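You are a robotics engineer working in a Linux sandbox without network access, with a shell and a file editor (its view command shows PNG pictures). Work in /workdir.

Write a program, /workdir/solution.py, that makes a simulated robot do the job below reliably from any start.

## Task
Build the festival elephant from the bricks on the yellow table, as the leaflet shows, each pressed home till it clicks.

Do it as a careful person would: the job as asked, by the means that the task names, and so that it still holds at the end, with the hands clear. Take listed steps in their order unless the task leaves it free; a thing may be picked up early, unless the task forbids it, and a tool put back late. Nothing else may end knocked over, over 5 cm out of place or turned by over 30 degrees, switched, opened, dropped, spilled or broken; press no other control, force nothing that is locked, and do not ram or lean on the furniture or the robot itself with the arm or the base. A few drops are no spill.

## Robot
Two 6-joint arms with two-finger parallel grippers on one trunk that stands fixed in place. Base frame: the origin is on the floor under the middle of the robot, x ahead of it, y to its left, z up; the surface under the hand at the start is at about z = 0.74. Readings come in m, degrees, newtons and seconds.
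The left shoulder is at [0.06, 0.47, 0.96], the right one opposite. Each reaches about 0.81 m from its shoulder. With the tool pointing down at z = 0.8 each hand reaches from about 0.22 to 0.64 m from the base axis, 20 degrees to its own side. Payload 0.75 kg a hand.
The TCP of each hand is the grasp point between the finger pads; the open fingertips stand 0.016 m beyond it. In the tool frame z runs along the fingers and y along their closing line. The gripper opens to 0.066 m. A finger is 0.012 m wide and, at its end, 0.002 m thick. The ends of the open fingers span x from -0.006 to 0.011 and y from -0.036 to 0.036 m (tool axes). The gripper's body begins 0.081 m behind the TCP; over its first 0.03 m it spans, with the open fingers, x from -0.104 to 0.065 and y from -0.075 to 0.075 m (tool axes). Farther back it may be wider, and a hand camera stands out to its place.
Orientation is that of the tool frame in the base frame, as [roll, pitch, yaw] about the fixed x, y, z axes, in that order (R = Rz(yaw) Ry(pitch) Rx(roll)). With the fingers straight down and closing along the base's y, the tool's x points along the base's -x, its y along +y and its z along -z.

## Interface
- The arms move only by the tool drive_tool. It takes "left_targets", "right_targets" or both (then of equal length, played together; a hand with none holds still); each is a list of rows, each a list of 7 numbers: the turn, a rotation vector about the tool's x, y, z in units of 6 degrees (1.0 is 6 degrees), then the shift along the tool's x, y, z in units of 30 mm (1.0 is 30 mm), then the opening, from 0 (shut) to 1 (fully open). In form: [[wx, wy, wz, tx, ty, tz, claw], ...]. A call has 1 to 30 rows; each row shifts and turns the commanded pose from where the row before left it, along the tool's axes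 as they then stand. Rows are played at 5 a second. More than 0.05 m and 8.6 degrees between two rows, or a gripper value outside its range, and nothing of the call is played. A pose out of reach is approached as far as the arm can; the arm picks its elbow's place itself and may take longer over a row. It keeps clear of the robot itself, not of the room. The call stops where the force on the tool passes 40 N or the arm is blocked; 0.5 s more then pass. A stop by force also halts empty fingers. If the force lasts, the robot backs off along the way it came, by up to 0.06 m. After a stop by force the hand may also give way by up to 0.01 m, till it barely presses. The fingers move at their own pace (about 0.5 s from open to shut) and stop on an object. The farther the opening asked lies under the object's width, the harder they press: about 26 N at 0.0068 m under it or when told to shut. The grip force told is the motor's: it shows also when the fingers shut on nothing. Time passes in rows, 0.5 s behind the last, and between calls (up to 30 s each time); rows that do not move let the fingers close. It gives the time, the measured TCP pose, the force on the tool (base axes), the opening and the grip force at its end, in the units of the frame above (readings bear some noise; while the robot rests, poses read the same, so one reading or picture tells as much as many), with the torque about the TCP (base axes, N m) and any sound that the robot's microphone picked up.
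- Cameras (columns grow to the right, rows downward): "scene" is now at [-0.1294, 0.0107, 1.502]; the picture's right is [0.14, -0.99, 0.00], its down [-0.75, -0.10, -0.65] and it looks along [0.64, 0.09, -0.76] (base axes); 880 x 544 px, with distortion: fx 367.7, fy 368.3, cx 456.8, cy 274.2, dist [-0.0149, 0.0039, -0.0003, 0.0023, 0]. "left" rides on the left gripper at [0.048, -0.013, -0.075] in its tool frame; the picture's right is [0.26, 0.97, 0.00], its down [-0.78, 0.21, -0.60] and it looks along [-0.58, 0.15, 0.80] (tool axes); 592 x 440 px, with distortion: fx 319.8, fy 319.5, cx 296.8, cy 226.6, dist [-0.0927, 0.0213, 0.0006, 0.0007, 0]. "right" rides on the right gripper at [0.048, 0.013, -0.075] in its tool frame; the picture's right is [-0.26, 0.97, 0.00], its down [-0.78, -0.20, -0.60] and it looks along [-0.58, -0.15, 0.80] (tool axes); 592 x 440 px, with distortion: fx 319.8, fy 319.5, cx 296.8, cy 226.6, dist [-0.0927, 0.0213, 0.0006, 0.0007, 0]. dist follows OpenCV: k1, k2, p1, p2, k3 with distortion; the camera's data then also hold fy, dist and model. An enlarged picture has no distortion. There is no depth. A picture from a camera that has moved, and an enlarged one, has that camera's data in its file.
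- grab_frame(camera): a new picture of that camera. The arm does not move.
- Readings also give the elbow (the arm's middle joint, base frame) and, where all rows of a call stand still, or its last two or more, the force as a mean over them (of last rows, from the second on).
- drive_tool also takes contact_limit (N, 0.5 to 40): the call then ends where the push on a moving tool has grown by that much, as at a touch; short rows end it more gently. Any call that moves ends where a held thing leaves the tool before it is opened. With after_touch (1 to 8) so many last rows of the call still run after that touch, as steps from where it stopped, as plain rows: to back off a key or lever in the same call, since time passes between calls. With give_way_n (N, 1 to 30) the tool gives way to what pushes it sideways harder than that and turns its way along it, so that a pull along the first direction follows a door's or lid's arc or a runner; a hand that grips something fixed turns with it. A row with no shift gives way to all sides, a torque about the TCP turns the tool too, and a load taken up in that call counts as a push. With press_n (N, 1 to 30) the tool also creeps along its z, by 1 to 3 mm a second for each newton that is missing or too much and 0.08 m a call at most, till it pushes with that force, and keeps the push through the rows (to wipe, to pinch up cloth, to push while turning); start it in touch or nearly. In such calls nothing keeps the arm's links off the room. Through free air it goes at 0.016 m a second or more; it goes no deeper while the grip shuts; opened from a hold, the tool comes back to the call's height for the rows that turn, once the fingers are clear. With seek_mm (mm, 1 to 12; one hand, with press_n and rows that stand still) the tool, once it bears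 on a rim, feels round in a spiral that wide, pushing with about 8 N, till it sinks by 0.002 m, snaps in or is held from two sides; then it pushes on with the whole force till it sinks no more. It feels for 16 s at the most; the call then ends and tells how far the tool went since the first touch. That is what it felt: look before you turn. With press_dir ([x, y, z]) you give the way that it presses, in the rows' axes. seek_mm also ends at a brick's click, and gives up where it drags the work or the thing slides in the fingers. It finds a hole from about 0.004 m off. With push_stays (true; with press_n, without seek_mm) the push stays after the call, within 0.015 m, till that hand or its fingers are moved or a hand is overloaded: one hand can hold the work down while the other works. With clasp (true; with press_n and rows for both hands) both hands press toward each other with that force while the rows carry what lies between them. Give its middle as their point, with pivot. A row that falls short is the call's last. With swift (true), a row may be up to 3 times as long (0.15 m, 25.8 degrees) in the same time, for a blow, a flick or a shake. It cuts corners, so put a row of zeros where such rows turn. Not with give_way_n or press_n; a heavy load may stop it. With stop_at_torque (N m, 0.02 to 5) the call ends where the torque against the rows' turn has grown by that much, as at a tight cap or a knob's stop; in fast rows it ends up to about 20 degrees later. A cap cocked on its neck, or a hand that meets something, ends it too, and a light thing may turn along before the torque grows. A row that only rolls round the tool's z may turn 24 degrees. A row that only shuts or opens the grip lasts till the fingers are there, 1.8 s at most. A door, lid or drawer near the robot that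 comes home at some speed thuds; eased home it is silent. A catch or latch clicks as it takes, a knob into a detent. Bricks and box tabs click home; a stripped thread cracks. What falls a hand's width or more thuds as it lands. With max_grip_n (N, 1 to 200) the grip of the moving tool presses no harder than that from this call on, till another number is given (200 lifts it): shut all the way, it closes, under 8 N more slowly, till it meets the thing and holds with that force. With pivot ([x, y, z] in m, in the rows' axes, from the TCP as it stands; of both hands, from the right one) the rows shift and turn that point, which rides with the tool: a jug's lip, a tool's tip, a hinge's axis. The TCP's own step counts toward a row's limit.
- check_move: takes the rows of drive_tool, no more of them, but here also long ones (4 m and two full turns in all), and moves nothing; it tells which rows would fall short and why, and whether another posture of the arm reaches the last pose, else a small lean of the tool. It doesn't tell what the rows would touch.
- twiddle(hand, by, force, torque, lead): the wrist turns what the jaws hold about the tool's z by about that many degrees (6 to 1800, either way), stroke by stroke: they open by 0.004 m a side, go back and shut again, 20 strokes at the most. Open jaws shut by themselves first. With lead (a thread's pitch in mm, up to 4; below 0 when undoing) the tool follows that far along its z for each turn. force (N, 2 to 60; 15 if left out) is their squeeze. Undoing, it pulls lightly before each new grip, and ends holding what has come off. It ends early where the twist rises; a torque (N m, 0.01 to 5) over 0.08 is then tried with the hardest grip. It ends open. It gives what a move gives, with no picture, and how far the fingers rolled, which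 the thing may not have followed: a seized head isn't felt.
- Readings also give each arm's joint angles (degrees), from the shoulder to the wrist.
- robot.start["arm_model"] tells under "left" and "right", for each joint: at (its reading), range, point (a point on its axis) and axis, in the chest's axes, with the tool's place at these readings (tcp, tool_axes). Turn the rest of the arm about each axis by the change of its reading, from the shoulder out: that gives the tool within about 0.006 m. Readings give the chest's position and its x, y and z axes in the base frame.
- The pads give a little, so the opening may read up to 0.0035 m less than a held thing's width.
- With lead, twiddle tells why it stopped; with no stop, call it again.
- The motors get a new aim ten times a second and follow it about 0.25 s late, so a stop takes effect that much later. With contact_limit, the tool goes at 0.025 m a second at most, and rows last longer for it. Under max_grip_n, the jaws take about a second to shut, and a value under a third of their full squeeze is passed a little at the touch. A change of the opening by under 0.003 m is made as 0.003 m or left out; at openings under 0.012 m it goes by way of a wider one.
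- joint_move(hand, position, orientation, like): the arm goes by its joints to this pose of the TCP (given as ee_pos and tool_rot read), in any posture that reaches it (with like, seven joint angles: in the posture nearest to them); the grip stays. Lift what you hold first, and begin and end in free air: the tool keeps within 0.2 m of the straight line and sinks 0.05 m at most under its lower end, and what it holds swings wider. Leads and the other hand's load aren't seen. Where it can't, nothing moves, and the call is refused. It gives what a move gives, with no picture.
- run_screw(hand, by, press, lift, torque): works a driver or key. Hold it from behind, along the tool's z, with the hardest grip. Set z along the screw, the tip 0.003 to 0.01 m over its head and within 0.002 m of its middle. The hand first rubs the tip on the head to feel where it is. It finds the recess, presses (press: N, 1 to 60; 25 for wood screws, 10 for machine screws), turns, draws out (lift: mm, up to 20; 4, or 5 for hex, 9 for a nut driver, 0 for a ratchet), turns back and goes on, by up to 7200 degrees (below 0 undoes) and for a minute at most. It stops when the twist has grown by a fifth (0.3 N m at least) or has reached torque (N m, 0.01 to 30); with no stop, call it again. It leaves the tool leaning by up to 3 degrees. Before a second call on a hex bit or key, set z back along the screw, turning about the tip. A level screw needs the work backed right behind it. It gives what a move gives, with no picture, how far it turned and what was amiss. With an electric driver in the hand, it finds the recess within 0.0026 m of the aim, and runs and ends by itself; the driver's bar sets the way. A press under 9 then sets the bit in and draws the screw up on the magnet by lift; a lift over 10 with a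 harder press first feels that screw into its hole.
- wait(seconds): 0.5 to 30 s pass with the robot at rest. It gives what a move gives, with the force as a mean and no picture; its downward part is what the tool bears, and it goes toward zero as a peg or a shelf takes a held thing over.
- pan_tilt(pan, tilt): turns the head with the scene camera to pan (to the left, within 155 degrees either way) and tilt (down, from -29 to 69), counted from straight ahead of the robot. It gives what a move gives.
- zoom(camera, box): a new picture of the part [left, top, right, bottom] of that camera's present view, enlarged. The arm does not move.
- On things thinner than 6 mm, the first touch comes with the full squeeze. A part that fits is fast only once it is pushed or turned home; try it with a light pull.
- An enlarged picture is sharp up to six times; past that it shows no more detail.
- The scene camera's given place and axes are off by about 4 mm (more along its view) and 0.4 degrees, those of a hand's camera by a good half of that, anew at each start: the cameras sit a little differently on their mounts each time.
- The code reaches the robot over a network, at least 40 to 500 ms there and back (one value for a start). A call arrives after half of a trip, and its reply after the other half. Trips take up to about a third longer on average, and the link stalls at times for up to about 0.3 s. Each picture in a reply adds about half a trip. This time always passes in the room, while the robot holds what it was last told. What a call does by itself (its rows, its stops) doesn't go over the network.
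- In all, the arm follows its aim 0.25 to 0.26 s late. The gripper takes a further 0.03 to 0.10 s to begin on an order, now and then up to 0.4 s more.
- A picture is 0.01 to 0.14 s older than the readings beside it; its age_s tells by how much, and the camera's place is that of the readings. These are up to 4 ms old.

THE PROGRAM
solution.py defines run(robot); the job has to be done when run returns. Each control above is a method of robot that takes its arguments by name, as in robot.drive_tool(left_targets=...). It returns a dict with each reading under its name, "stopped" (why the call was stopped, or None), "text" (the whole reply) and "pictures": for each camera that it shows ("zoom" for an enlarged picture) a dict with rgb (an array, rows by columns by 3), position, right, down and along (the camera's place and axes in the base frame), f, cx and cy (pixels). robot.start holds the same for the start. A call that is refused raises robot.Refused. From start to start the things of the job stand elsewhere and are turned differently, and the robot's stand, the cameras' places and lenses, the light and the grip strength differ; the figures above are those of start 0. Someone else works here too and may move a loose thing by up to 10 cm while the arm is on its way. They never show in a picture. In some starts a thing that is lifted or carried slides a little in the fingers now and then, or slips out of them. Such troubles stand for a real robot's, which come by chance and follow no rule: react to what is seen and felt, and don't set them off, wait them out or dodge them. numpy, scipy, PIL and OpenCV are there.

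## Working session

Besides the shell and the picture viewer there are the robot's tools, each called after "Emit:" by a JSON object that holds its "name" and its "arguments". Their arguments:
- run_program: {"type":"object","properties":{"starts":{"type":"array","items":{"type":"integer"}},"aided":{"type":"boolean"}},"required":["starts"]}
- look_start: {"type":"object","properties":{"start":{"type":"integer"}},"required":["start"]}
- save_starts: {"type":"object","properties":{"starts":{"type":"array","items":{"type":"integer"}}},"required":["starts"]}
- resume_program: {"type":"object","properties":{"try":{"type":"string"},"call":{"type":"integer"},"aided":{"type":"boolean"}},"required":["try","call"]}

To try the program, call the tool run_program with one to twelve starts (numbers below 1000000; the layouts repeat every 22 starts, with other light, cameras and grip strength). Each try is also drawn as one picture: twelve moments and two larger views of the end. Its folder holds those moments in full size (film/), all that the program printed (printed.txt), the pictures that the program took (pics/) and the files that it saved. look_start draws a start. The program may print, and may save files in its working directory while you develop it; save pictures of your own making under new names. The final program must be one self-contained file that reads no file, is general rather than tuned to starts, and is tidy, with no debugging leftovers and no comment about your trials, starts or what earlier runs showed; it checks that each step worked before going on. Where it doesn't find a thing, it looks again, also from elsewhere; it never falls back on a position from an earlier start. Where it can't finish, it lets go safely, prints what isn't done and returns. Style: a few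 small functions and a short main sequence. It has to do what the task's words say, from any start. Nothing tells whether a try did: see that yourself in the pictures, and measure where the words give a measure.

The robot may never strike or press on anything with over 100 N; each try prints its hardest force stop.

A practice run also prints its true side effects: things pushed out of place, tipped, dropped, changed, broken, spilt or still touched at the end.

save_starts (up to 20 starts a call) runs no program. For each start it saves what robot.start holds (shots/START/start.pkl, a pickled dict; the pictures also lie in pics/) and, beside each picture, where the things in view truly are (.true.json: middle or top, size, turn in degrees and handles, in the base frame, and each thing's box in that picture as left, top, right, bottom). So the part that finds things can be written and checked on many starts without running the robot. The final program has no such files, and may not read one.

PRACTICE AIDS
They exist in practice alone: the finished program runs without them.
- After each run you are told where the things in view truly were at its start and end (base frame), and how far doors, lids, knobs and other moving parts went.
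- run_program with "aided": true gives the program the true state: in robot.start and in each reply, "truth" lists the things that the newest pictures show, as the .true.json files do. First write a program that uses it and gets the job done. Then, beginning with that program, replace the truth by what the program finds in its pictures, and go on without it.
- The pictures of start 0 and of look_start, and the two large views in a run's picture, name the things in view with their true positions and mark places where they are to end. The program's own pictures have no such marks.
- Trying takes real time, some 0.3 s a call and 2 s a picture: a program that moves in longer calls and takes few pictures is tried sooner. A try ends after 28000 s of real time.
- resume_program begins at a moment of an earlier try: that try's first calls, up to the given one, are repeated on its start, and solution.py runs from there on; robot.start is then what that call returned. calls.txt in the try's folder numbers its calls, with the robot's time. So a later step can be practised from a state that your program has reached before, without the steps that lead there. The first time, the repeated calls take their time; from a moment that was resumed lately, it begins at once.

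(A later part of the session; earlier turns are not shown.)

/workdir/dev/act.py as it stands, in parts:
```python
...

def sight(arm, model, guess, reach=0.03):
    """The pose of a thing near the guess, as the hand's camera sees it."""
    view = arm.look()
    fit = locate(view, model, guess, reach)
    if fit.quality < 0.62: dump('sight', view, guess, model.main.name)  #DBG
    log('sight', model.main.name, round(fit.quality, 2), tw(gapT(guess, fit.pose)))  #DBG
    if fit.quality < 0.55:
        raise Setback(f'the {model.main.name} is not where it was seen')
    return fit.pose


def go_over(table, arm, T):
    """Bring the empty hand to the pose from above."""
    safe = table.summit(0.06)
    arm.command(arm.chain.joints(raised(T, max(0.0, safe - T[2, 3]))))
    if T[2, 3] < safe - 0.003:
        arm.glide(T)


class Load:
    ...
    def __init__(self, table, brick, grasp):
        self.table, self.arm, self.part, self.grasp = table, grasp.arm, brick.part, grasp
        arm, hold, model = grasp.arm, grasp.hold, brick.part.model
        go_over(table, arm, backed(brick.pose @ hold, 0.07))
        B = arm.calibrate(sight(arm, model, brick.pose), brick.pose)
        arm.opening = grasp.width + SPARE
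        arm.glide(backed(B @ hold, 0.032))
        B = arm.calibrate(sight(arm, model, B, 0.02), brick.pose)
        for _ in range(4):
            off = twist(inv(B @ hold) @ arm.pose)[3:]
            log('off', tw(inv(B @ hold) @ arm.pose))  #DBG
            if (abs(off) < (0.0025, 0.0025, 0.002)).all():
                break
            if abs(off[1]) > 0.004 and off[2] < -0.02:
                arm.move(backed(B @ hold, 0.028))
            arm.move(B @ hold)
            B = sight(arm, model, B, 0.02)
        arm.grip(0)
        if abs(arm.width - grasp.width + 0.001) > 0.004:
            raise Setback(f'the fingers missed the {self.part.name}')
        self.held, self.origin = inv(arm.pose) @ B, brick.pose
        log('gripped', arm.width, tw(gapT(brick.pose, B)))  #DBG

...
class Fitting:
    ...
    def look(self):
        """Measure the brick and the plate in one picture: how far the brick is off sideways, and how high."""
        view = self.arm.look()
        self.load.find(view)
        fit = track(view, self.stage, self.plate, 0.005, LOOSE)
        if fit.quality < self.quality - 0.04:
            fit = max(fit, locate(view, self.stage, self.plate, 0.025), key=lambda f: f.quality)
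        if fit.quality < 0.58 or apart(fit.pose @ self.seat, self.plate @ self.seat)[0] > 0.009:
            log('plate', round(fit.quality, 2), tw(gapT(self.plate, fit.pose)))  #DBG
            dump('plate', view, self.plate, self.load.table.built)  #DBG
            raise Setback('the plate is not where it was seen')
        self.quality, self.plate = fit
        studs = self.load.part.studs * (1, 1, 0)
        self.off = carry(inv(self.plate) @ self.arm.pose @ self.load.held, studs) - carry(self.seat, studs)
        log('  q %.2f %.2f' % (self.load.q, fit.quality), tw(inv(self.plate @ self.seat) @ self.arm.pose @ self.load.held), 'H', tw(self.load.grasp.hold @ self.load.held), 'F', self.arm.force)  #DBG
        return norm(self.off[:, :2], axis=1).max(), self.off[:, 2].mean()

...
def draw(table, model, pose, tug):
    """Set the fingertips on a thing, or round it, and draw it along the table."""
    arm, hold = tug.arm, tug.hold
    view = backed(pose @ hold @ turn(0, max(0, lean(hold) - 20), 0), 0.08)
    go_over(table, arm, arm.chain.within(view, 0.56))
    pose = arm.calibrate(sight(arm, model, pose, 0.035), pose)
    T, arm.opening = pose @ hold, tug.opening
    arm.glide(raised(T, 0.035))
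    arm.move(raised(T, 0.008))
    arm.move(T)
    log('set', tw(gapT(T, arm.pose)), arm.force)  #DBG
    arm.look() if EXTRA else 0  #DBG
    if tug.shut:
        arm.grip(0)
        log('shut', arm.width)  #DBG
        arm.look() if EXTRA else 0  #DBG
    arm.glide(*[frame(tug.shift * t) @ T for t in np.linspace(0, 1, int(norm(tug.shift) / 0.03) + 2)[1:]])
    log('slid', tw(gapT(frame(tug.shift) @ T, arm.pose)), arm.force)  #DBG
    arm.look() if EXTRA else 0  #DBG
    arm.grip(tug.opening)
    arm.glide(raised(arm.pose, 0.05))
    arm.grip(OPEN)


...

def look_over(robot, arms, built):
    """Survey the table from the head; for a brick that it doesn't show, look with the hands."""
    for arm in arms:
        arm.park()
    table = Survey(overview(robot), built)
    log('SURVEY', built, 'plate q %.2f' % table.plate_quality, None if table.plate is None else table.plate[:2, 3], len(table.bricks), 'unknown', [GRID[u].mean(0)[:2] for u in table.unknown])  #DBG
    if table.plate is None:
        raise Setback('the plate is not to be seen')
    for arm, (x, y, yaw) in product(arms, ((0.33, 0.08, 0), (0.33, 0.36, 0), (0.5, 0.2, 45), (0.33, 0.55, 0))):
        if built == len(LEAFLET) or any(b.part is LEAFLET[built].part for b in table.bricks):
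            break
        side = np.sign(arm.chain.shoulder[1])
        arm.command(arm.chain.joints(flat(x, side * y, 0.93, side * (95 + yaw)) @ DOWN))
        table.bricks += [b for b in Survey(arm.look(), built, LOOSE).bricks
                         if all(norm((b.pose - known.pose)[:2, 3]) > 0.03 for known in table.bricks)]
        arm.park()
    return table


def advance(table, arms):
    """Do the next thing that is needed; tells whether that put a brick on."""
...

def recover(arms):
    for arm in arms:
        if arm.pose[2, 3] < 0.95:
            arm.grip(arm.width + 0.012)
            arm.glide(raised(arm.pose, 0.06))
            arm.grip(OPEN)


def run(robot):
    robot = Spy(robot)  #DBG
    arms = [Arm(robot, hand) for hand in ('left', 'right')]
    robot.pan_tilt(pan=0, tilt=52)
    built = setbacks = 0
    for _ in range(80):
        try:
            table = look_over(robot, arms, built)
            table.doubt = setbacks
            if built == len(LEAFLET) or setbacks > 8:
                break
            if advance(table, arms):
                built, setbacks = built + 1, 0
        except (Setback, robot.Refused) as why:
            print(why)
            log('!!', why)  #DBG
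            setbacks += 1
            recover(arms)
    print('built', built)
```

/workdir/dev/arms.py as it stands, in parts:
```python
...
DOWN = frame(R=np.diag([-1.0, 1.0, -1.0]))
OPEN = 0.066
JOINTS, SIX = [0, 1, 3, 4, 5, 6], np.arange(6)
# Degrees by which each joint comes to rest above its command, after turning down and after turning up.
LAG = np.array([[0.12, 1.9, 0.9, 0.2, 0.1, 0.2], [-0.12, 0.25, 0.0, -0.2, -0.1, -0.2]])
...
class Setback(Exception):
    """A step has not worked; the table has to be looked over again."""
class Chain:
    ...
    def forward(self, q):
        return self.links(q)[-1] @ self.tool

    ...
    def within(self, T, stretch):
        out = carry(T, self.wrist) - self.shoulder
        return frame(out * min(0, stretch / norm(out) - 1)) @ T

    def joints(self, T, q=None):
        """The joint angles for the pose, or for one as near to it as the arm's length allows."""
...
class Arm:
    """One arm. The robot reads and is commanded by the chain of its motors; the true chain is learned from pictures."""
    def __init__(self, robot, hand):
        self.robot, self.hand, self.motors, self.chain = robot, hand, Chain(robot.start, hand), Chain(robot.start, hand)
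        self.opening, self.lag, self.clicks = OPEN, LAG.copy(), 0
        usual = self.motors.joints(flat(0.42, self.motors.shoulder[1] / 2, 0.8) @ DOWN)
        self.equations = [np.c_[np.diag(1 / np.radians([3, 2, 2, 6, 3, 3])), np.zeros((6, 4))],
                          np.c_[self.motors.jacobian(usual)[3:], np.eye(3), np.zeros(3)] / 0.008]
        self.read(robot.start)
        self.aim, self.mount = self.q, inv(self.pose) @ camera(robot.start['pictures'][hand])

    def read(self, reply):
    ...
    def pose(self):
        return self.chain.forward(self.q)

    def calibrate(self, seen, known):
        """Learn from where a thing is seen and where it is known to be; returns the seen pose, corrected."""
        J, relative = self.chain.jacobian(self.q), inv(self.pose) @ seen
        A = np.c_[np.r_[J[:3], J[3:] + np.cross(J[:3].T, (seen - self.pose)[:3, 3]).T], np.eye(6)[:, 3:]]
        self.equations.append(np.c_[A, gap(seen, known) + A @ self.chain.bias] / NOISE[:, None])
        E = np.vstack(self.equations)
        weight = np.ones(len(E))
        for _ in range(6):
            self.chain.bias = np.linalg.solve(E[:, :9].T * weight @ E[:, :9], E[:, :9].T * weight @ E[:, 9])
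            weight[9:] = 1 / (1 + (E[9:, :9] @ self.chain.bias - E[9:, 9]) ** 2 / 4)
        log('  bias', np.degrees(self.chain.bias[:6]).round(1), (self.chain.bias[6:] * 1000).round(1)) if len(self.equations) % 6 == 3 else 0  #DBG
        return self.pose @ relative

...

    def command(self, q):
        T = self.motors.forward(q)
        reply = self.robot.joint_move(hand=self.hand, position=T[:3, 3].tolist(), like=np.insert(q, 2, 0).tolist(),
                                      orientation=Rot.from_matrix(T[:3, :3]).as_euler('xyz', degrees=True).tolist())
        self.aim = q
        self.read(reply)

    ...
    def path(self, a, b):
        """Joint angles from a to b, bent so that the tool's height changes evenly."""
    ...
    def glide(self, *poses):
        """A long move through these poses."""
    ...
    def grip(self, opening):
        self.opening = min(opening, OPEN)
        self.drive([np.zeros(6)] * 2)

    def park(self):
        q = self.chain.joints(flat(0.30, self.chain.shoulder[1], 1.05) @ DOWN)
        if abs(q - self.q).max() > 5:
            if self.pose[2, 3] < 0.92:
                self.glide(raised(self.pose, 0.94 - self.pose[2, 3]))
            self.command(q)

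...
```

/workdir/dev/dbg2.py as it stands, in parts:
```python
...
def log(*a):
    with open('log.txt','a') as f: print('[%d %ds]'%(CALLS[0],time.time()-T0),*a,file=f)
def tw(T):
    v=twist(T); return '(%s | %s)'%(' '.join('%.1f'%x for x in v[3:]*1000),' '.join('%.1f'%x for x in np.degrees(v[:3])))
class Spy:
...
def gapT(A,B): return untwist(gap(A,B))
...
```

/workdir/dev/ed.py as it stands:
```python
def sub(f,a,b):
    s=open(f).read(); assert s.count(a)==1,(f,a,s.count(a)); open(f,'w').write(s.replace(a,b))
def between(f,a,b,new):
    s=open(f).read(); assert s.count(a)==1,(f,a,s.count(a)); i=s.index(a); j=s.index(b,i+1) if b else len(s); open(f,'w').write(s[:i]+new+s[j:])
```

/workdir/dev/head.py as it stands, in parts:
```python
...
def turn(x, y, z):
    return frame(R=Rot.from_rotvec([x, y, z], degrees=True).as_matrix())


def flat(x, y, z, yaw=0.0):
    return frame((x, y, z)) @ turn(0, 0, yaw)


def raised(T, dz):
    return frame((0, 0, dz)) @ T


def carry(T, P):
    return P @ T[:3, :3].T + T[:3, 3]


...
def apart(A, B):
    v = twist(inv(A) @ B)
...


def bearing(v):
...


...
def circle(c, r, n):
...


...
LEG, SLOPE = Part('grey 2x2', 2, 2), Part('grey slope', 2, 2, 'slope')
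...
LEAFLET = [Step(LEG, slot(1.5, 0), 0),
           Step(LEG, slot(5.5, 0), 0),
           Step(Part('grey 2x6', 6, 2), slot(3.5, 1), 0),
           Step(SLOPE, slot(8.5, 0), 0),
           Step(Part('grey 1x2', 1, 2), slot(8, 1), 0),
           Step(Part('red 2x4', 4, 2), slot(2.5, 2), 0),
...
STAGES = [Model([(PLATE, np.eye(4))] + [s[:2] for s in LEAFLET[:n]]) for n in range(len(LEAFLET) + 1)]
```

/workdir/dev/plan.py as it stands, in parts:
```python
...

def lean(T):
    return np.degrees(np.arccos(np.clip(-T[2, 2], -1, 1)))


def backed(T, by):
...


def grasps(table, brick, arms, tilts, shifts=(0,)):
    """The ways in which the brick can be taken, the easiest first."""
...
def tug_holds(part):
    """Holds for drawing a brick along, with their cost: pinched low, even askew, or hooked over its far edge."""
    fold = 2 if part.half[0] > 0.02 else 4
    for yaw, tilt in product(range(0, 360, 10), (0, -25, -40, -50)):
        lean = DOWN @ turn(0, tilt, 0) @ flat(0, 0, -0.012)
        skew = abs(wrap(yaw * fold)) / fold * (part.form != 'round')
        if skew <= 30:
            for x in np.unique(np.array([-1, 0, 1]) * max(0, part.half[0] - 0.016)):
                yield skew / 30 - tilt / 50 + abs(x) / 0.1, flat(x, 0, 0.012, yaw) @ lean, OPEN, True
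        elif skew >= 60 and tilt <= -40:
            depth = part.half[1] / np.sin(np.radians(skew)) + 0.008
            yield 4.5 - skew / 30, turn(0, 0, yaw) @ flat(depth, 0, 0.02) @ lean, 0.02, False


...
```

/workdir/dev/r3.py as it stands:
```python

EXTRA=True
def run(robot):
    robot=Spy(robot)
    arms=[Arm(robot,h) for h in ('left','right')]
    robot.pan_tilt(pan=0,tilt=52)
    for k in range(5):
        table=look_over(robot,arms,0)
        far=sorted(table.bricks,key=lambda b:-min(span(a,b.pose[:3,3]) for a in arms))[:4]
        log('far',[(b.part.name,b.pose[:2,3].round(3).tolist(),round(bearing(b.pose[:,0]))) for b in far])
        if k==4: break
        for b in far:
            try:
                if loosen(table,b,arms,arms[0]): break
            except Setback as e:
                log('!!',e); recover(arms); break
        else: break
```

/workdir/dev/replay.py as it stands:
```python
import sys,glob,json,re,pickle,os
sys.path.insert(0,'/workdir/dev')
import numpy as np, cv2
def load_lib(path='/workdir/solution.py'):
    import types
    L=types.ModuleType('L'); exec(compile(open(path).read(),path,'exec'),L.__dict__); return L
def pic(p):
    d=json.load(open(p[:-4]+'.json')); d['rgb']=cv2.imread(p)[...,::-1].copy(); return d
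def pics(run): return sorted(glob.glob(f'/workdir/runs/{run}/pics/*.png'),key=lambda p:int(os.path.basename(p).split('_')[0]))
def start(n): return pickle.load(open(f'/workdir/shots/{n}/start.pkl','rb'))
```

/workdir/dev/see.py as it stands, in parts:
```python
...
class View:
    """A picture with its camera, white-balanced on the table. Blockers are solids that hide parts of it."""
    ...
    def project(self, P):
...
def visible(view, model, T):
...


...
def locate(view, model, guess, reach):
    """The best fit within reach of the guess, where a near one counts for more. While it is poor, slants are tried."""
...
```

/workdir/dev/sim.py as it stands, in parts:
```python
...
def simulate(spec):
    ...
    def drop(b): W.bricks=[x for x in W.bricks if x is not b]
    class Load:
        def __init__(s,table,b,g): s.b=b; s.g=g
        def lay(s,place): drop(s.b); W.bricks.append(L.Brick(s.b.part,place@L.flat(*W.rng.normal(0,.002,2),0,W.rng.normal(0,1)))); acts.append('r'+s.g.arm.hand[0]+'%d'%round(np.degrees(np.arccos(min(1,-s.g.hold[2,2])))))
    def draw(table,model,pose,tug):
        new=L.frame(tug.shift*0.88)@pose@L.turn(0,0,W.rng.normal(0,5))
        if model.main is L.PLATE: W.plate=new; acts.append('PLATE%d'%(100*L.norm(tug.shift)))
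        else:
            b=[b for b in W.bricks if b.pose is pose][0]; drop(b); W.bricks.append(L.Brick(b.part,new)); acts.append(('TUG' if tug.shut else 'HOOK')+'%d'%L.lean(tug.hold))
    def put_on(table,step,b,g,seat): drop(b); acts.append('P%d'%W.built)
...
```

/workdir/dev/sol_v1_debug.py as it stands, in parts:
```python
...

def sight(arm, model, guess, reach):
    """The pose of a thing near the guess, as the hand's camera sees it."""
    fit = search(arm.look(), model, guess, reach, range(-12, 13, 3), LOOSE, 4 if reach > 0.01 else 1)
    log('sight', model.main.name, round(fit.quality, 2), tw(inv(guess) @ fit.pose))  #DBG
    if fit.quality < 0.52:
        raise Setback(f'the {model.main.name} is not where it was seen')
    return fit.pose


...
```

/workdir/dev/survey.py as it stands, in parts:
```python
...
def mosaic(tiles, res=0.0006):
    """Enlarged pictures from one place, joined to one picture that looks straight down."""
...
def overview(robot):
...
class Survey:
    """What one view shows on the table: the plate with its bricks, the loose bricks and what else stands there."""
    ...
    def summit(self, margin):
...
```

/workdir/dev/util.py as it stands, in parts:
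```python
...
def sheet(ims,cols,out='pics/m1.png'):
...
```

Emit:
{"name": "run_program", "arguments": {"starts": [18,11]}}

```text
start 18: the program crashed; ended at 74 s after 68 calls; force stops 0; side effects: none; picture: runs/023_start18/film.png
truly, at the start (base frame, m): green base plate middle [0.484, 0.053, 0.745], turned -90.0 degrees; grey two-by-two brick middle [0.607, 0.091, 0.752], turned -155.0 degrees; grey two-by-two brick middle [0.612, 0.004, 0.752], turned 6.0 degrees; grey two-by-six brick middle [0.461, 0.192, 0.752], turned -40.0 degrees; grey two-by-two sloped brick middle [0.745, 0.349, 0.752], turned -5.0 degrees; grey one-by-two brick middle [0.482, 0.276, 0.752], turned 84.0 degrees; red two-by-four brick middle [0.486, -0.265, 0.752], turned -138.0 degrees; grey two-by-four brick middle [0.461, -0.145, 0.752], turned 92.0 degrees; pink two-by-four brick middle [0.691, -0.132, 0.752], turned 14.0 degrees; grey two-by-two sloped brick middle [0.381, 0.015, 0.752], turned 110.0 degrees; blue two-by-two brick middle [0.31, 0.194, 0.752], turned -82.0 degrees; orange round brick middle [0.3, 0.052, 0.752], turned 134.0 degrees
truly, at the end (base frame, m): green base plate middle [0.484, 0.053, 0.745], turned -90.0 degrees; grey two-by-two brick middle [0.333, 0.142, 0.752], turned -74.0 degrees; grey two-by-two brick middle [0.612, 0.004, 0.752], turned 6.0 degrees; grey two-by-six brick middle [0.461, 0.192, 0.752], turned -40.0 degrees; grey two-by-two sloped brick middle [0.745, 0.349, 0.752], turned -5.0 degrees; grey one-by-two brick middle [0.482, 0.276, 0.752], turned 84.0 degrees; red two-by-four brick middle [0.486, -0.265, 0.752], turned -138.0 degrees; grey two-by-four brick middle [0.461, -0.145, 0.752],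 turned 92.0 degrees; pink two-by-four brick middle [0.633, -0.146, 0.752], turned 14.0 degrees; grey two-by-two sloped brick middle [0.381, 0.015, 0.752], turned 110.0 degrees; blue two-by-two brick middle [0.31, 0.194, 0.752], turned -82.0 degrees; orange round brick middle [0.3, 0.052, 0.752], turned 134.0 degrees; elephant leaflet middle [0.864, -0.031, 0.873], turned -90.0 degrees
Traceback (most recent call last):
  File "solution.py", line 1319, in run
    if loosen(table,b,arms,arms[0]): break
       ~~~~~~^^^^^^^^^^^^^^^^^^^^^^
  File "solution.py", line 1204, in loosen
    draw(table, brick.part.model, brick.pose, tug)
    ~~~~^^^^^^^^^^^^^^^^^^^^^^^^^^^^^^^^^^^^^^^^^^
  File "solution.py", line 1168, in draw
    arm.move(raised(T, 0.008))
    ~~~~~~~~^^^^^^^^^^^^^^^^^^
  File "solution.py", line 740, in move
    self.step(self.chain.joints(T, self.q))
    ~~~~~~~~~^^^^^^^^^^^^^^^^^^^^^^^^^^^^^^
  File "solution.py", line 736, in step
    self.command(np.where(moves, goal - self.lag[way, SIX], self.aim))
    ~~~~~~~~~~~~^^^^^^^^^^^^^^^^^^^^^^^^^^^^^^^^^^^^^^^^^^^^^^^^^^^^^^
  File "solution.py", line 728, in command
    reply = self.robot.joint_move(hand=self.hand, position=T[:3, 3].tolist(), like=np.insert(q, 2, 0).tolist(),
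  File "solution.py", line 183, in g
    CALLS[0]+=1; r=f(**k)
                   ~^^^^^
Refused: it found no way there; nothing moved

start 11: the program ran to its end; ended at 9 s after 12 calls; force stops 0; side effects: none; picture: runs/023_start11/film.png
truly, at the start (base frame, m): green base plate middle [0.354, 0.065, 0.745], turned -67.0 degrees; grey two-by-two brick middle [0.637, 0.125, 0.752], turned -129.0 degrees; grey two-by-two brick middle [0.568, -0.179, 0.752], turned 100.0 degrees; grey two-by-six brick middle [0.39, 0.431, 0.752], turned -27.0 degrees; grey two-by-two sloped brick middle [0.486, 0.056, 0.752], turned 98.0 degrees; grey one-by-two brick middle [0.5, 0.222, 0.752], turned -15.0 degrees; red two-by-four brick middle [0.492, -0.091, 0.752], turned 143.0 degrees; grey two-by-four brick middle [0.573, 0.009, 0.752], turned 38.0 degrees; pink two-by-four brick middle [0.219, -0.08, 0.752], turned 94.0 degrees; grey two-by-two sloped brick middle [0.418, 0.198, 0.752], turned -27.0 degrees; blue two-by-two brick middle [0.438, 0.272, 0.752], turned -1.0 degrees; orange round brick middle [0.519, 0.128, 0.752], turned 68.0 degrees
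truly, at the end (base frame, m): green base plate middle [0.354, 0.065, 0.745], turned -67.0 degrees; grey two-by-two brick middle [0.637, 0.125, 0.752], turned -129.0 degrees; grey two-by-two brick middle [0.568, -0.179, 0.752], turned 100.0 degrees; grey two-by-six brick middle [0.39, 0.431, 0.752], turned -27.0 degrees; grey two-by-two sloped brick middle [0.486, 0.056, 0.752], turned 98.0 degrees; grey one-by-two brick middle [0.5, 0.222, 0.752], turned -15.0 degrees; red two-by-four brick middle [0.492, -0.091, 0.752], turned 143.0 degrees; grey two-by-four brick middle [0.573, 0.009, 0.752], turned 38.0 degrees; pink two-by-four brick middle [0.219, -0.08, 0.752], turned 94.0 degrees; grey two-by-two sloped brick middle [0.418, 0.198, 0.752], turned -27.0 degrees; blue two-by-two brick middle [0.438, 0.272, 0.752], turned -1.0 degrees; orange round brick middle [0.519, 0.128, 0.752], turned 68.0 degrees
```

```bash
cd /workdir; cat runs/023_start18/log.txt runs/023_start11/log.txt | cut -c1-250; tail -4 runs/023_start18/calls.txt | cut -c1-400; ls runs/023_start18/pics | grep png | tr '\n' ' '
```

```text
[12 18s] SURVEY 0 plate q 0.92 [0.484 0.053] 11 unknown []
[12 18s] far [('grey 2x2', [0.611, 0.003], 96), ('pink 2x4', [0.69, -0.133], 14), ('grey slope', [0.743, 0.347], -5), ('grey 2x2', [0.607, 0.089], 25)]
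[12 18s] RELAY grey 2x2 [0.607 0.089] left t37 [0.378 0.132]
[14 24s] sight grey 2x2 0.79 (-24.0 31.5 3.9 | -3.5 1.1 9.7)
[14 24s]   bias [ 3.6 -0.9  1.5 -2.2  1.9 -4.6] [46.5 -5.8  1.1]
[16 26s] sight grey 2x2 0.79 (-9.7 14.7 0.7 | 0.4 -0.1 1.0)
[16 26s] off (-10.4 2.0 -18.9 | 1.0 0.0 1.0)
[18 27s] sight grey 2x2 0.77 (0.3 -0.6 0.6 | -0.2 0.3 -0.0)
[18 27s] off (2.8 -1.6 1.2 | -0.0 0.2 0.3)
[20 29s] sight grey 2x2 0.76 (0.4 0.0 0.3 | 0.1 -0.1 0.2)
[20 29s] off (-0.5 -0.5 0.7 | 0.0 -0.2 0.1)
[21 30s] gripped 0.0307 (-10.7 12.6 1.5 | -0.2 0.2 0.8)
[26 42s] laid (-3.1 -2.8 -1.0 | 0.3 -0.7 0.3) [-3.7  4.1 11.3]
[40 60s] SURVEY 0 plate q 0.92 [0.484 0.053] 11 unknown []
[40 60s] far [('pink 2x4', [0.69, -0.133], 14), ('grey 2x2', [0.611, 0.003], 6), ('grey slope', [0.743, 0.347], -5), ('grey 2x4', [0.46, -0.146], 92)]
[40 60s] TUG pink 2x4 [ 0.69  -0.133] right t39 yaw 180 True [-0.058 -0.015]
[42 64s] sight pink 2x4 0.78 (3.4 1.7 4.0 | 1.6 -0.9 -2.5)
[42 64s]   bias [ 0.4  0.4  0.1 -0.4  0.9 -1.9] [ 4.6 -3.2  3.8]
[45 67s] set (-0.4 -0.8 -2.0 | -0.2 0.0 0.1) [-2.4 -2.2 -0.1]
[47 69s] shut 0.031
[49 73s] slid (-0.6 -0.9 -2.3 | 0.1 0.3 0.1) [ 3.4  2.  -1.6]
[64 91s] SURVEY 0 plate q 0.92 [0.484 0.053] 11 unknown []
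[64 91s] far [('grey 2x2', [0.611, 0.003], 96), ('pink 2x4', [0.632, -0.147], 14), ('grey slope', [0.743, 0.347], -5), ('grey 2x4', [0.46, -0.146], 92)]
[64 91s] TUG grey 2x2 [0.611 0.003] left t39 yaw 10 True [-0.017  0.058]
[66 96s] sight grey 2x2 0.7 (20.6 -34.6 -6.0 | 0.4 1.1 -5.8)
[12 18s] SURVEY 0 plate q 0.92 [0.348 0.066] 10 unknown []
[12 18s] far [('grey 2x4', [0.571, 0.01], 39), ('grey 2x2', [0.634, 0.127], 51), ('grey slope', [0.482, 0.057], 99), ('grey 2x2', [0.566, -0.179], 10)]
64 65.0 s zoom
65 70.9 s joint_move
66 71.1 s grab_frame
67 73.7 s drive_tool
000_left.png 000_right.png 000_scene.png 004_scene.png 005_zoom.png 006_zoom.png 007_zoom.png 008_zoom.png 009_zoom.png 010_zoom.png 011_zoom.png 012_zoom.png 015_left.png 017_left.png 019_left.png 021_left.png 027_left.png 037_scene.png 038_zoom.png 039_zoom.png 040_zoom.png 041_zoom.png 042_zoom.png 043_zoom.png 044_zoom.png 045_zoom.png 048_right.png 052_right.png 055_right.png 057_right.png 064_scene.png 065_zoom.png 066_zoom.png 067_zoom.png 068_zoom.png 069_zoom.png 070_zoom.png 071_zoom.png 072_zoom.png 075_left.png 
```

```bash
cd /workdir; python - <<'E'
import sys; sys.path.insert(0,'dev')
from replay import *
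from util import sheet
L=load_lib(); np.set_printoptions(precision=3,suppress=True,linewidth=200); L.log=print
P=[p for p in pics('023_start11') if 'zoom' in p]
t=L.Survey(L.mosaic([pic(p) for p in P[:8]]),0)
R=type('R',(),{'start':start(11)})(); arms=[L.Arm(R,h) for h in ('left','right')]
for b in t.bricks:
    g=L.grasps(t,b,arms,L.TILTS,L.SHIFTS)
    print(b.part.name,b.pose[:2,3],round(L.bearing(b.pose[:,0])),len(g),g and (g[0].arm.hand,round(L.lean(g[0].hold))))
c=arms[0].chain
for s in (0.56,0.572,0.588,0.595,0.6):
    T=c.within(L.flat(0.9,0.47,0.755)@L.DOWN@L.turn(0,-40,0),s); print(s,c.joints(T))
ims=[pic(f'runs/023_start18/pics/{n}.png')['rgb'] for n in ('015_left','048_right','052_right','055_right','057_right','075_left')]
sheet(ims,3)
E
```

```text
grey 2x6 [0.384 0.432] 154 19 ('left', 0)
red 2x4 [ 0.49 -0.09] 143 24 ('right', 10)
grey 2x4 [0.571 0.01 ] 39 1 ('right', 37)
blue 2x2 [0.434 0.273] 0 26 ('left', 0)
grey 2x2 [0.634 0.127] 51 2 ('left', 30)
grey 2x2 [ 0.566 -0.179] 10 12 ('right', 10)
grey slope [0.482 0.057] 99 7 ('left', 10)
orange round [0.515 0.13 ] 68 15 ('left', 0)
grey slope [0.414 0.199] -27 7 ('left', 0)
grey 1x2 [0.496 0.223] 76 22 ('left', 0)
0.56 [ 0.005 60.757 56.091 -0.002 23.197 -0.034]
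0.572 [ 0.005 63.913 49.709 -0.001 26.423 -0.035]
0.588 [ 0.005 69.158 39.106 -0.    31.781 -0.036]
0.595 [ 0.005 72.21  32.938  0.    34.897 -0.036]
0.6 [ 0.005 72.21  32.938  0.    34.897 -0.036]
```

View /workdir/pics/m1.png

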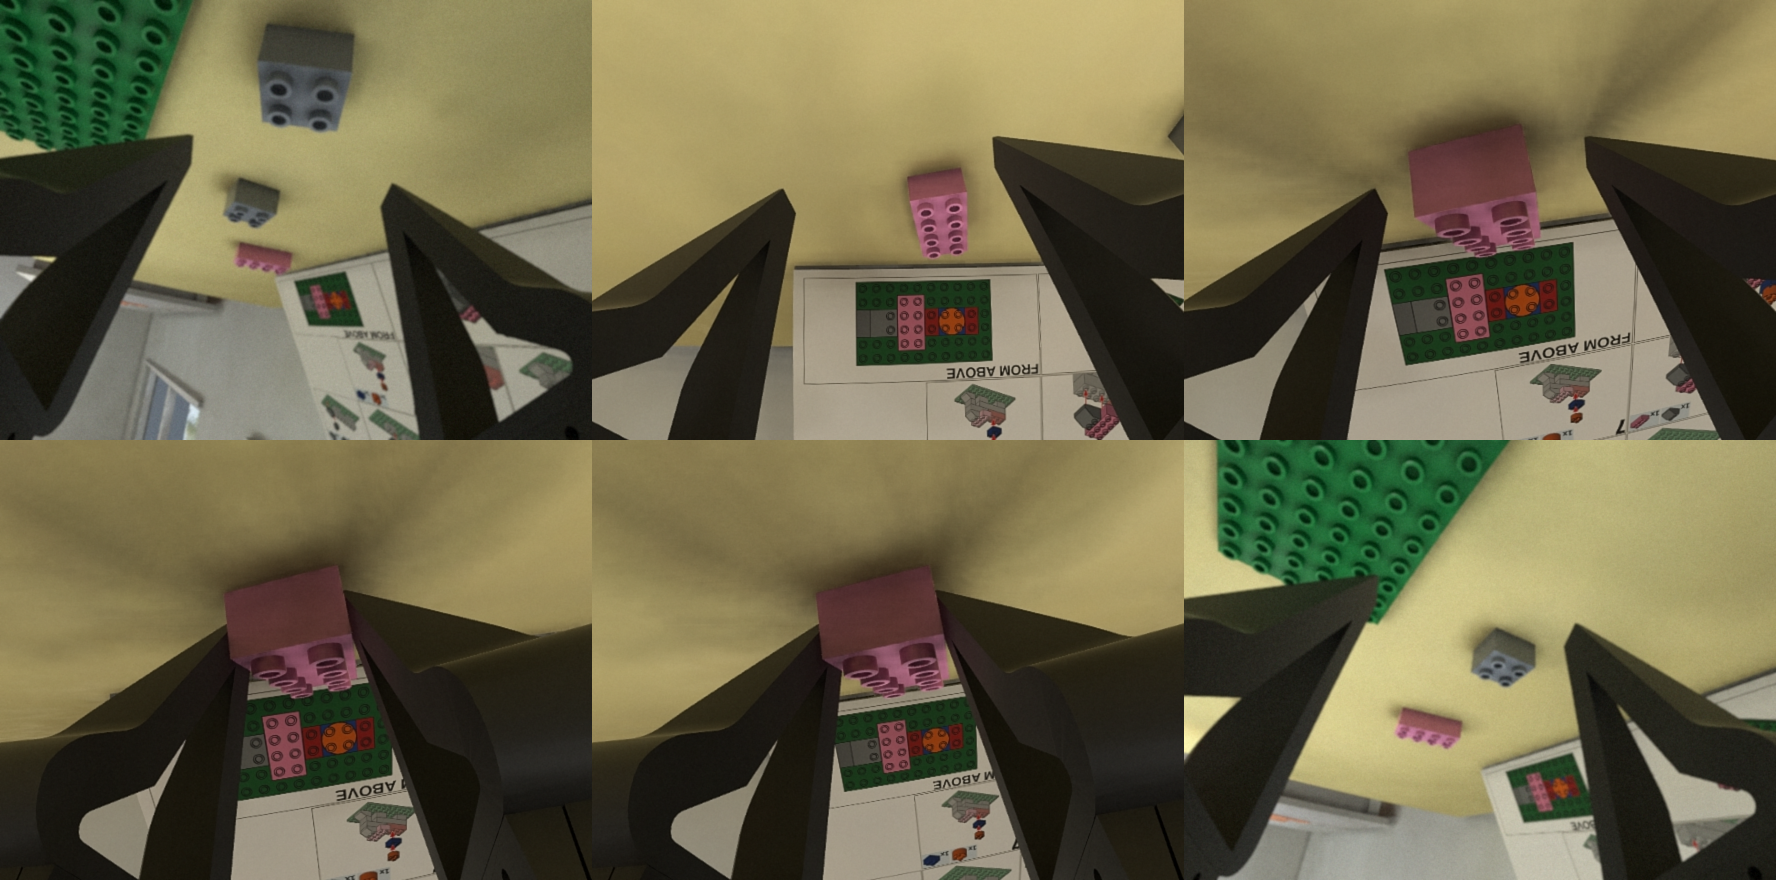

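View /workdir/runs/023_start18/film.png

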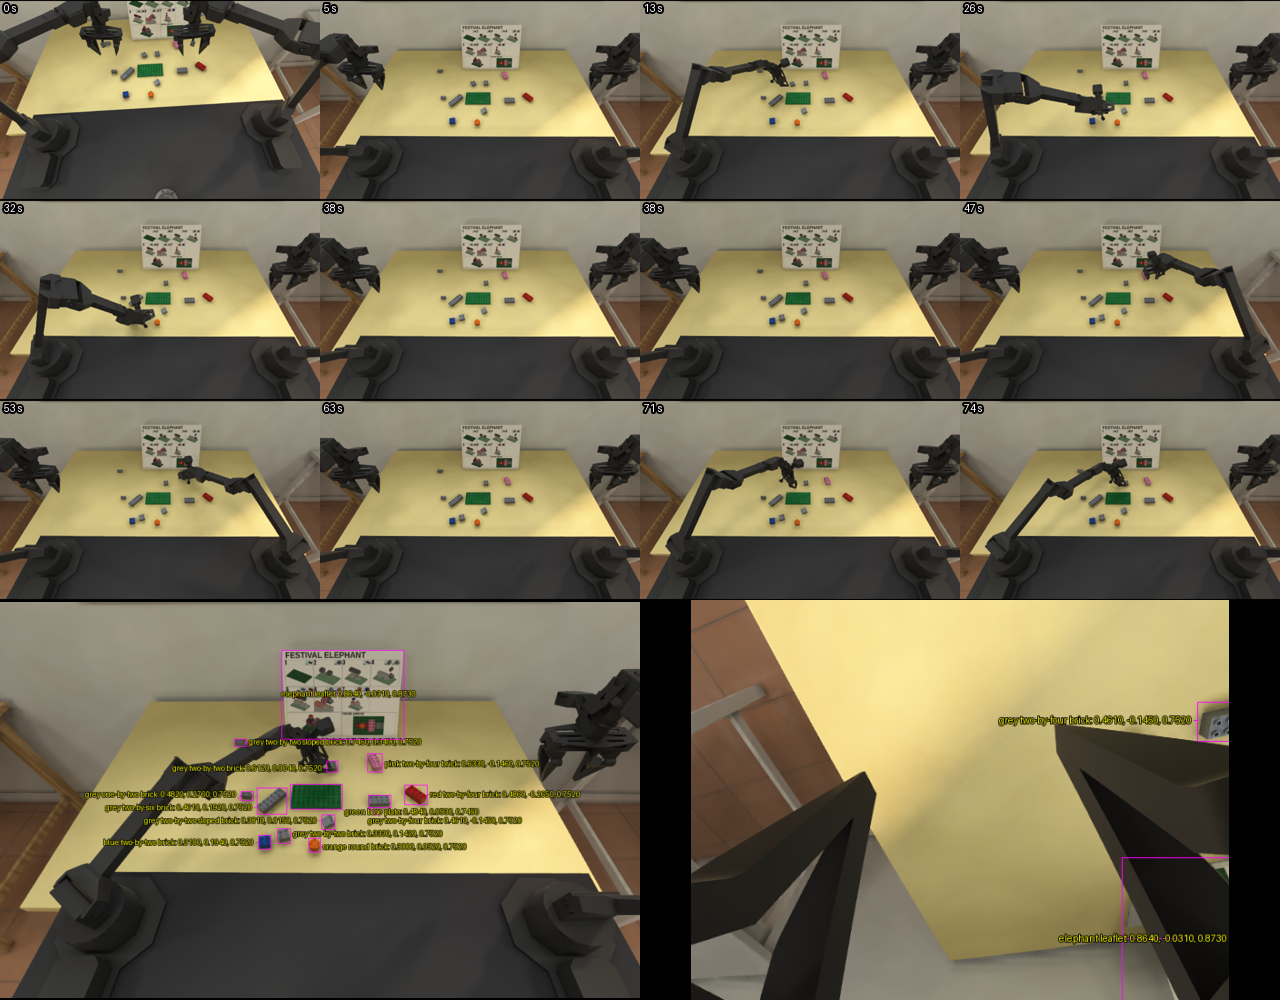

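```bash
cd /workdir; python - <<'E'
import sys; sys.path.insert(0,'dev')
from replay import *
L=load_lib(); np.set_printoptions(precision=3,suppress=True,linewidth=200); L.log=print
v=L.View(pic('runs/023_start18/pics/015_left.png'))
for m,T in ((L.LEG.model,L.flat(0.612,0.004,0.74,6)),(L.LEG.model,L.flat(0.607,0.091,0.74,25)),(L.STAGES[0],L.flat(0.484,0.053,0.74,-90))):
    f=L.locate(v,m,T,0.03); print(m.main.name,round(f.quality,2),L.tw(L.gapT(T,f.pose)))
E
```

```text
grey 2x2 0.1 (-1.9 7.4 0.7 | -1.2 -2.0 -4.8)
grey 2x2 0.79 (-24.2 30.0 4.0 | -3.5 1.0 9.2)
green plate 0.68 (5.8 36.5 6.6 | -3.5 1.8 3.9)
```

```bash
cd /workdir; python - <<'E'
import sys; sys.path.insert(0,'dev')
from replay import *
from util import sheet
L=load_lib()
ims=[]
for n,items in (('015_left',((L.LEG.model,L.flat(0.612,0.004,0.74,6)),(L.LEG.model,L.flat(0.607,0.091,0.74,25)),(L.STAGES[0],L.flat(0.484,0.053,0.74,-90)),(L.LEAFLET[7].part.model,L.flat(0.691,-0.132,0.74,14)))),('075_left',((L.LEG.model,L.flat(0.612,0.004,0.74,6)),(L.STAGES[0],L.flat(0.484,0.053,0.74,-90)),(L.LEAFLET[7].part.model,L.flat(0.633,-0.146,0.74,14))))):
    v=L.View(pic(f'runs/023_start18/pics/{n}.png')); im=v.rgb.copy()
    for m,T in items:
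        for u in v.project(L.carry(T,m.points[L.visible(v,m,T)])): cv2.circle(im,(int(u[0]),int(u[1])),1,(255,0,0),-1)
    ims.append(im)
sheet(ims,2)
E
```

```text
(no output)
```

View /workdir/pics/m1.png

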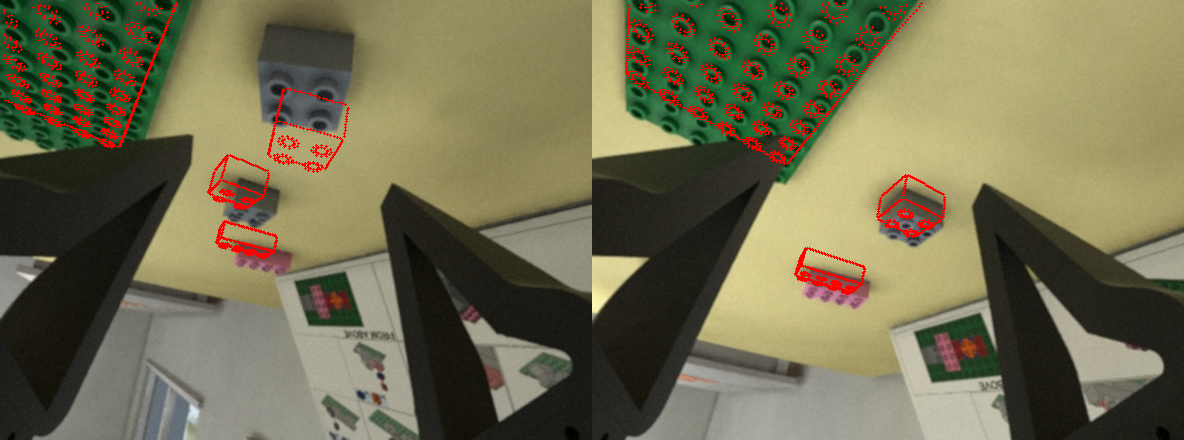

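```bash
cd /workdir/dev; python - <<'E'
from ed import *
sub('plan.py','''def lean(T):
    return np.degrees(np.arccos(np.clip(-T[2, 2], -1, 1)))
''','''def tilt_of(T):
    return np.degrees(np.arcsin(np.clip(T[2, 0], -1, 1)))
''')
sub('plan.py','''        lean = DOWN @ turn(0, tilt, 0) @ flat(0, 0, -0.012)''','''        tool = DOWN @ turn(0, tilt, 0) @ flat(0, 0, -0.012)''')
sub('plan.py','flat(x, 0, 0.012, yaw) @ lean','flat(x, 0, 0.012, yaw) @ tool')
sub('plan.py','flat(depth, 0, 0.02) @ lean','flat(depth, 0, 0.02) @ tool')
s=open('act.py').read().replace("% lean(","% round(tilt_of(").replace("'t%d' % round(tilt_of(way[0].hold),","'t%d' % round(tilt_of(way[0].hold)),").replace("round(tilt_of(tug.hold),","round(tilt_of(tug.hold)),").replace("round(tilt_of(hold),","round(tilt_of(hold)),"); open('act.py','w').write(s)
s=open('sim.py').read().replace("L.lean(tug.hold)","round(L.tilt_of(tug.hold))"); open('sim.py','w').write(s)
sub('arms.py','''        """Learn from where a thing is seen and where it is known to be; returns the seen pose, corrected."""
''','''        """Learn from where a thing is seen and where it is known to be; returns the seen pose, corrected.

        The thing may have been moved, so a wide gap is only believed when it shows again after a new survey."""
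        self.surprised = norm((seen - known)[:3, 3]) > 0.013 and not self.surprised
        if self.surprised:
            raise Setback('a thing seems to have moved')
''')
sub('arms.py','self.opening, self.lag, self.clicks = OPEN, LAG.copy(), 0','self.opening, self.lag, self.clicks, self.surprised = OPEN, LAG.copy(), 0, False')
sub('arms.py','''    def command(self, q):
        T = self.motors.forward(q)
''','''    def command(self, q):
        q = np.clip(q, *(self.motors.range + (0.5, -0.5)).T)
        T = self.motors.forward(q)
''')
between('act.py','def go_over(','class Load:','''def view_from(table, arm, model, pose, T):
    """Bring the empty hand down from above to about the pose T, and find the thing that the survey saw at this pose."""
    T, safe = arm.chain.within(T @ turn(0, max(0, -15 - tilt_of(T)), 0), 0.565), table.summit(0.06)
    arm.command(arm.chain.joints(raised(T, max(0.0, safe - T[2, 3]))))
    if T[2, 3] < safe - 0.003:
        arm.glide(T)
    return arm.calibrate(sight(arm, model, pose, 0.035), pose)


''')
sub('act.py','''        go_over(table, arm, backed(brick.pose @ hold, 0.07))
        B = arm.calibrate(sight(arm, model, brick.pose), brick.pose)
''','''        B = view_from(table, arm, model, brick.pose, backed(brick.pose @ hold, 0.07))
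''')
sub('act.py','''    view = backed(pose @ hold @ turn(0, max(0, lean(hold) - 20), 0), 0.08)
    go_over(table, arm, arm.chain.within(view, 0.56))
    pose = arm.calibrate(sight(arm, model, pose, 0.035), pose)
''','''    pose = view_from(table, arm, model, pose, raised(backed(pose @ hold, 0.06), 0.025))
''')
sub('act.py','''    go_over(table, arm, T)
    seen = arm.calibrate(sight(arm, table.stage, table.plate), table.plate)
    if apart(seen, table.plate)[0] > 0.008:
''','''    if apart(view_from(table, arm, table.stage, table.plate, T), table.plate)[0] > 0.008:
''')
sub('act.py','def sight(arm, model, guess, reach=0.03):','def sight(arm, model, guess, reach):')
sub('act.py','''        self.quality, self.plate = fit
''','''        log('first', tw(gapT(self.plate @ self.seat, fit.pose @ self.seat))) if self.quality == 1 else 0  #DBG
        self.quality, self.plate = fit
''')
between('act.py','def recover(',None,'''def recover(arms):
    """Let go and lift the hands off the table."""
    for arm in arms:
        with suppress(Setback, arm.robot.Refused):
            if arm.pose[2, 3] < 0.95:
                arm.grip(arm.width + 0.008)
                arm.glide(raised(arm.pose, 0.06))
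                arm.grip(OPEN)


def run(robot):
    robot = Spy(robot)  #DBG
    arms = [Arm(robot, hand) for hand in ('left', 'right')]
    robot.pan_tilt(pan=0, tilt=52)
    built = setbacks = moves = 0
    while built < len(LEAFLET) and setbacks < 12 and moves < 30:
        try:
            if advance(look_over(robot, arms, built, setbacks), arms):
                built, setbacks, moves = built + 1, 0, 0
            moves += 1
        except (Setback, robot.Refused) as why:
            print(why)
            log('!!', why)  #DBG
            setbacks += 1
            recover(arms)
    for arm in arms:
        arm.park()
    print('built', built)
''')
sub('act.py','def look_over(robot, arms, built):','def look_over(robot, arms, built, doubt):')
sub('act.py','''    table = Survey(overview(robot), built)
''','''    table = Survey(overview(robot), built)
    table.doubt = doubt
''')
sub('act.py','if built == len(LEAFLET) or any(','if any(')
s=open('r3.py').read().replace('look_over(robot,arms,0)','look_over(robot,arms,0,0)').replace('range(5)','range(6)').replace('k==4','k==5'); open('r3.py','w').write(s)
E
cd ..; ./build.sh r3.py
```

```text
(no output)
```

Emit:
{"name": "run_program", "arguments": {"starts": [18,3]}}

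```text
start 18: the program ran to its end; ended at 146 s after 141 calls; force stops 0; side effects: none; picture: runs/024_start18/film.png
truly, at the start (base frame, m): green base plate middle [0.484, 0.053, 0.745], turned -90.0 degrees; grey two-by-two brick middle [0.607, 0.091, 0.752], turned -155.0 degrees; grey two-by-two brick middle [0.612, 0.004, 0.752], turned 6.0 degrees; grey two-by-six brick middle [0.461, 0.192, 0.752], turned -40.0 degrees; grey two-by-two sloped brick middle [0.745, 0.349, 0.752], turned -5.0 degrees; grey one-by-two brick middle [0.482, 0.276, 0.752], turned 84.0 degrees; red two-by-four brick middle [0.486, -0.265, 0.752], turned -138.0 degrees; grey two-by-four brick middle [0.461, -0.145, 0.752], turned 92.0 degrees; pink two-by-four brick middle [0.691, -0.132, 0.752], turned 14.0 degrees; grey two-by-two sloped brick middle [0.381, 0.015, 0.752], turned 110.0 degrees; blue two-by-two brick middle [0.31, 0.194, 0.752], turned -82.0 degrees; orange round brick middle [0.3, 0.052, 0.752], turned 134.0 degrees
truly, at the end (base frame, m): green base plate middle [0.484, 0.053, 0.745], turned -90.0 degrees; grey two-by-two brick middle [0.375, 0.127, 0.752], turned -77.0 degrees; grey two-by-two brick middle [0.642, 0.121, 0.752], turned 13.0 degrees; grey two-by-six brick middle [0.461, 0.192, 0.752], turned -40.0 degrees; grey two-by-two sloped brick middle [0.745, 0.349, 0.752], turned -5.0 degrees; grey one-by-two brick middle [0.482, 0.276, 0.752], turned 84.0 degrees; red two-by-four brick middle [0.486, -0.265, 0.752], turned -138.0 degrees; grey two-by-four brick middle [0.461, -0.145, 0.752], turned 92.0 degrees; pink two-by-four brick middle [0.691, -0.132, 0.752], turned 14.0 degrees; grey two-by-two sloped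 brick middle [0.381, 0.015, 0.752], turned 110.0 degrees; blue two-by-two brick middle [0.31, 0.194, 0.752], turned -82.0 degrees; orange round brick middle [0.3, 0.052, 0.752], turned 134.0 degrees

start 3: the program ran to its end; ended at 125 s after 131 calls; force stops 0; side effects: none; picture: runs/024_start3/film.png
truly, at the start (base frame, m): green base plate middle [0.302, 0.004, 0.745], turned -70.0 degrees; grey two-by-two brick middle [0.426, -0.138, 0.752], turned 115.0 degrees; grey two-by-two brick middle [0.564, -0.106, 0.752], turned 23.0 degrees; grey two-by-six brick middle [0.582, 0.099, 0.752], turned 60.0 degrees; grey two-by-two sloped brick middle [0.66, 0.1, 0.752], turned -162.0 degrees; grey one-by-two brick middle [0.396, 0.183, 0.752], turned 121.0 degrees; red two-by-four brick middle [0.469, -0.289, 0.752], turned 91.0 degrees; grey two-by-four brick middle [0.482, -0.132, 0.752], turned 82.0 degrees; pink two-by-four brick middle [0.287, -0.3, 0.752], turned -23.0 degrees; grey two-by-two sloped brick middle [0.485, 0.195, 0.752], turned 53.0 degrees; blue two-by-two brick middle [0.59, 0.306, 0.752], turned 21.0 degrees; orange round brick middle [0.547, 0.005, 0.752], turned 77.0 degrees
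truly, at the end (base frame, m): green base plate middle [0.302, 0.004, 0.745], turned -70.0 degrees; grey two-by-two brick middle [0.426, -0.138, 0.752], turned 115.0 degrees; grey two-by-two brick middle [0.564, -0.106, 0.752], turned 23.0 degrees; grey two-by-six brick middle [0.526, 0.121, 0.752], turned 61.0 degrees; grey two-by-two sloped brick middle [0.605, 0.217, 0.752], turned -135.0 degrees; grey one-by-two brick middle [0.396, 0.183, 0.752], turned 121.0 degrees; red two-by-four brick middle [0.469, -0.289, 0.752], turned 91.0 degrees; grey two-by-four brick middle [0.482, -0.132, 0.752], turned 82.0 degrees; pink two-by-four brick middle [0.287, -0.3, 0.752], turned -23.0 degrees; grey two-by-two sloped brick middle [0.485, 0.195, 0.752], turned 53.0 degrees; blue two-by-two brick middle [0.59, 0.306, 0.752], turned 21.0 degrees; orange round brick middle [0.547, 0.005, 0.752], turned 77.0 degrees
```

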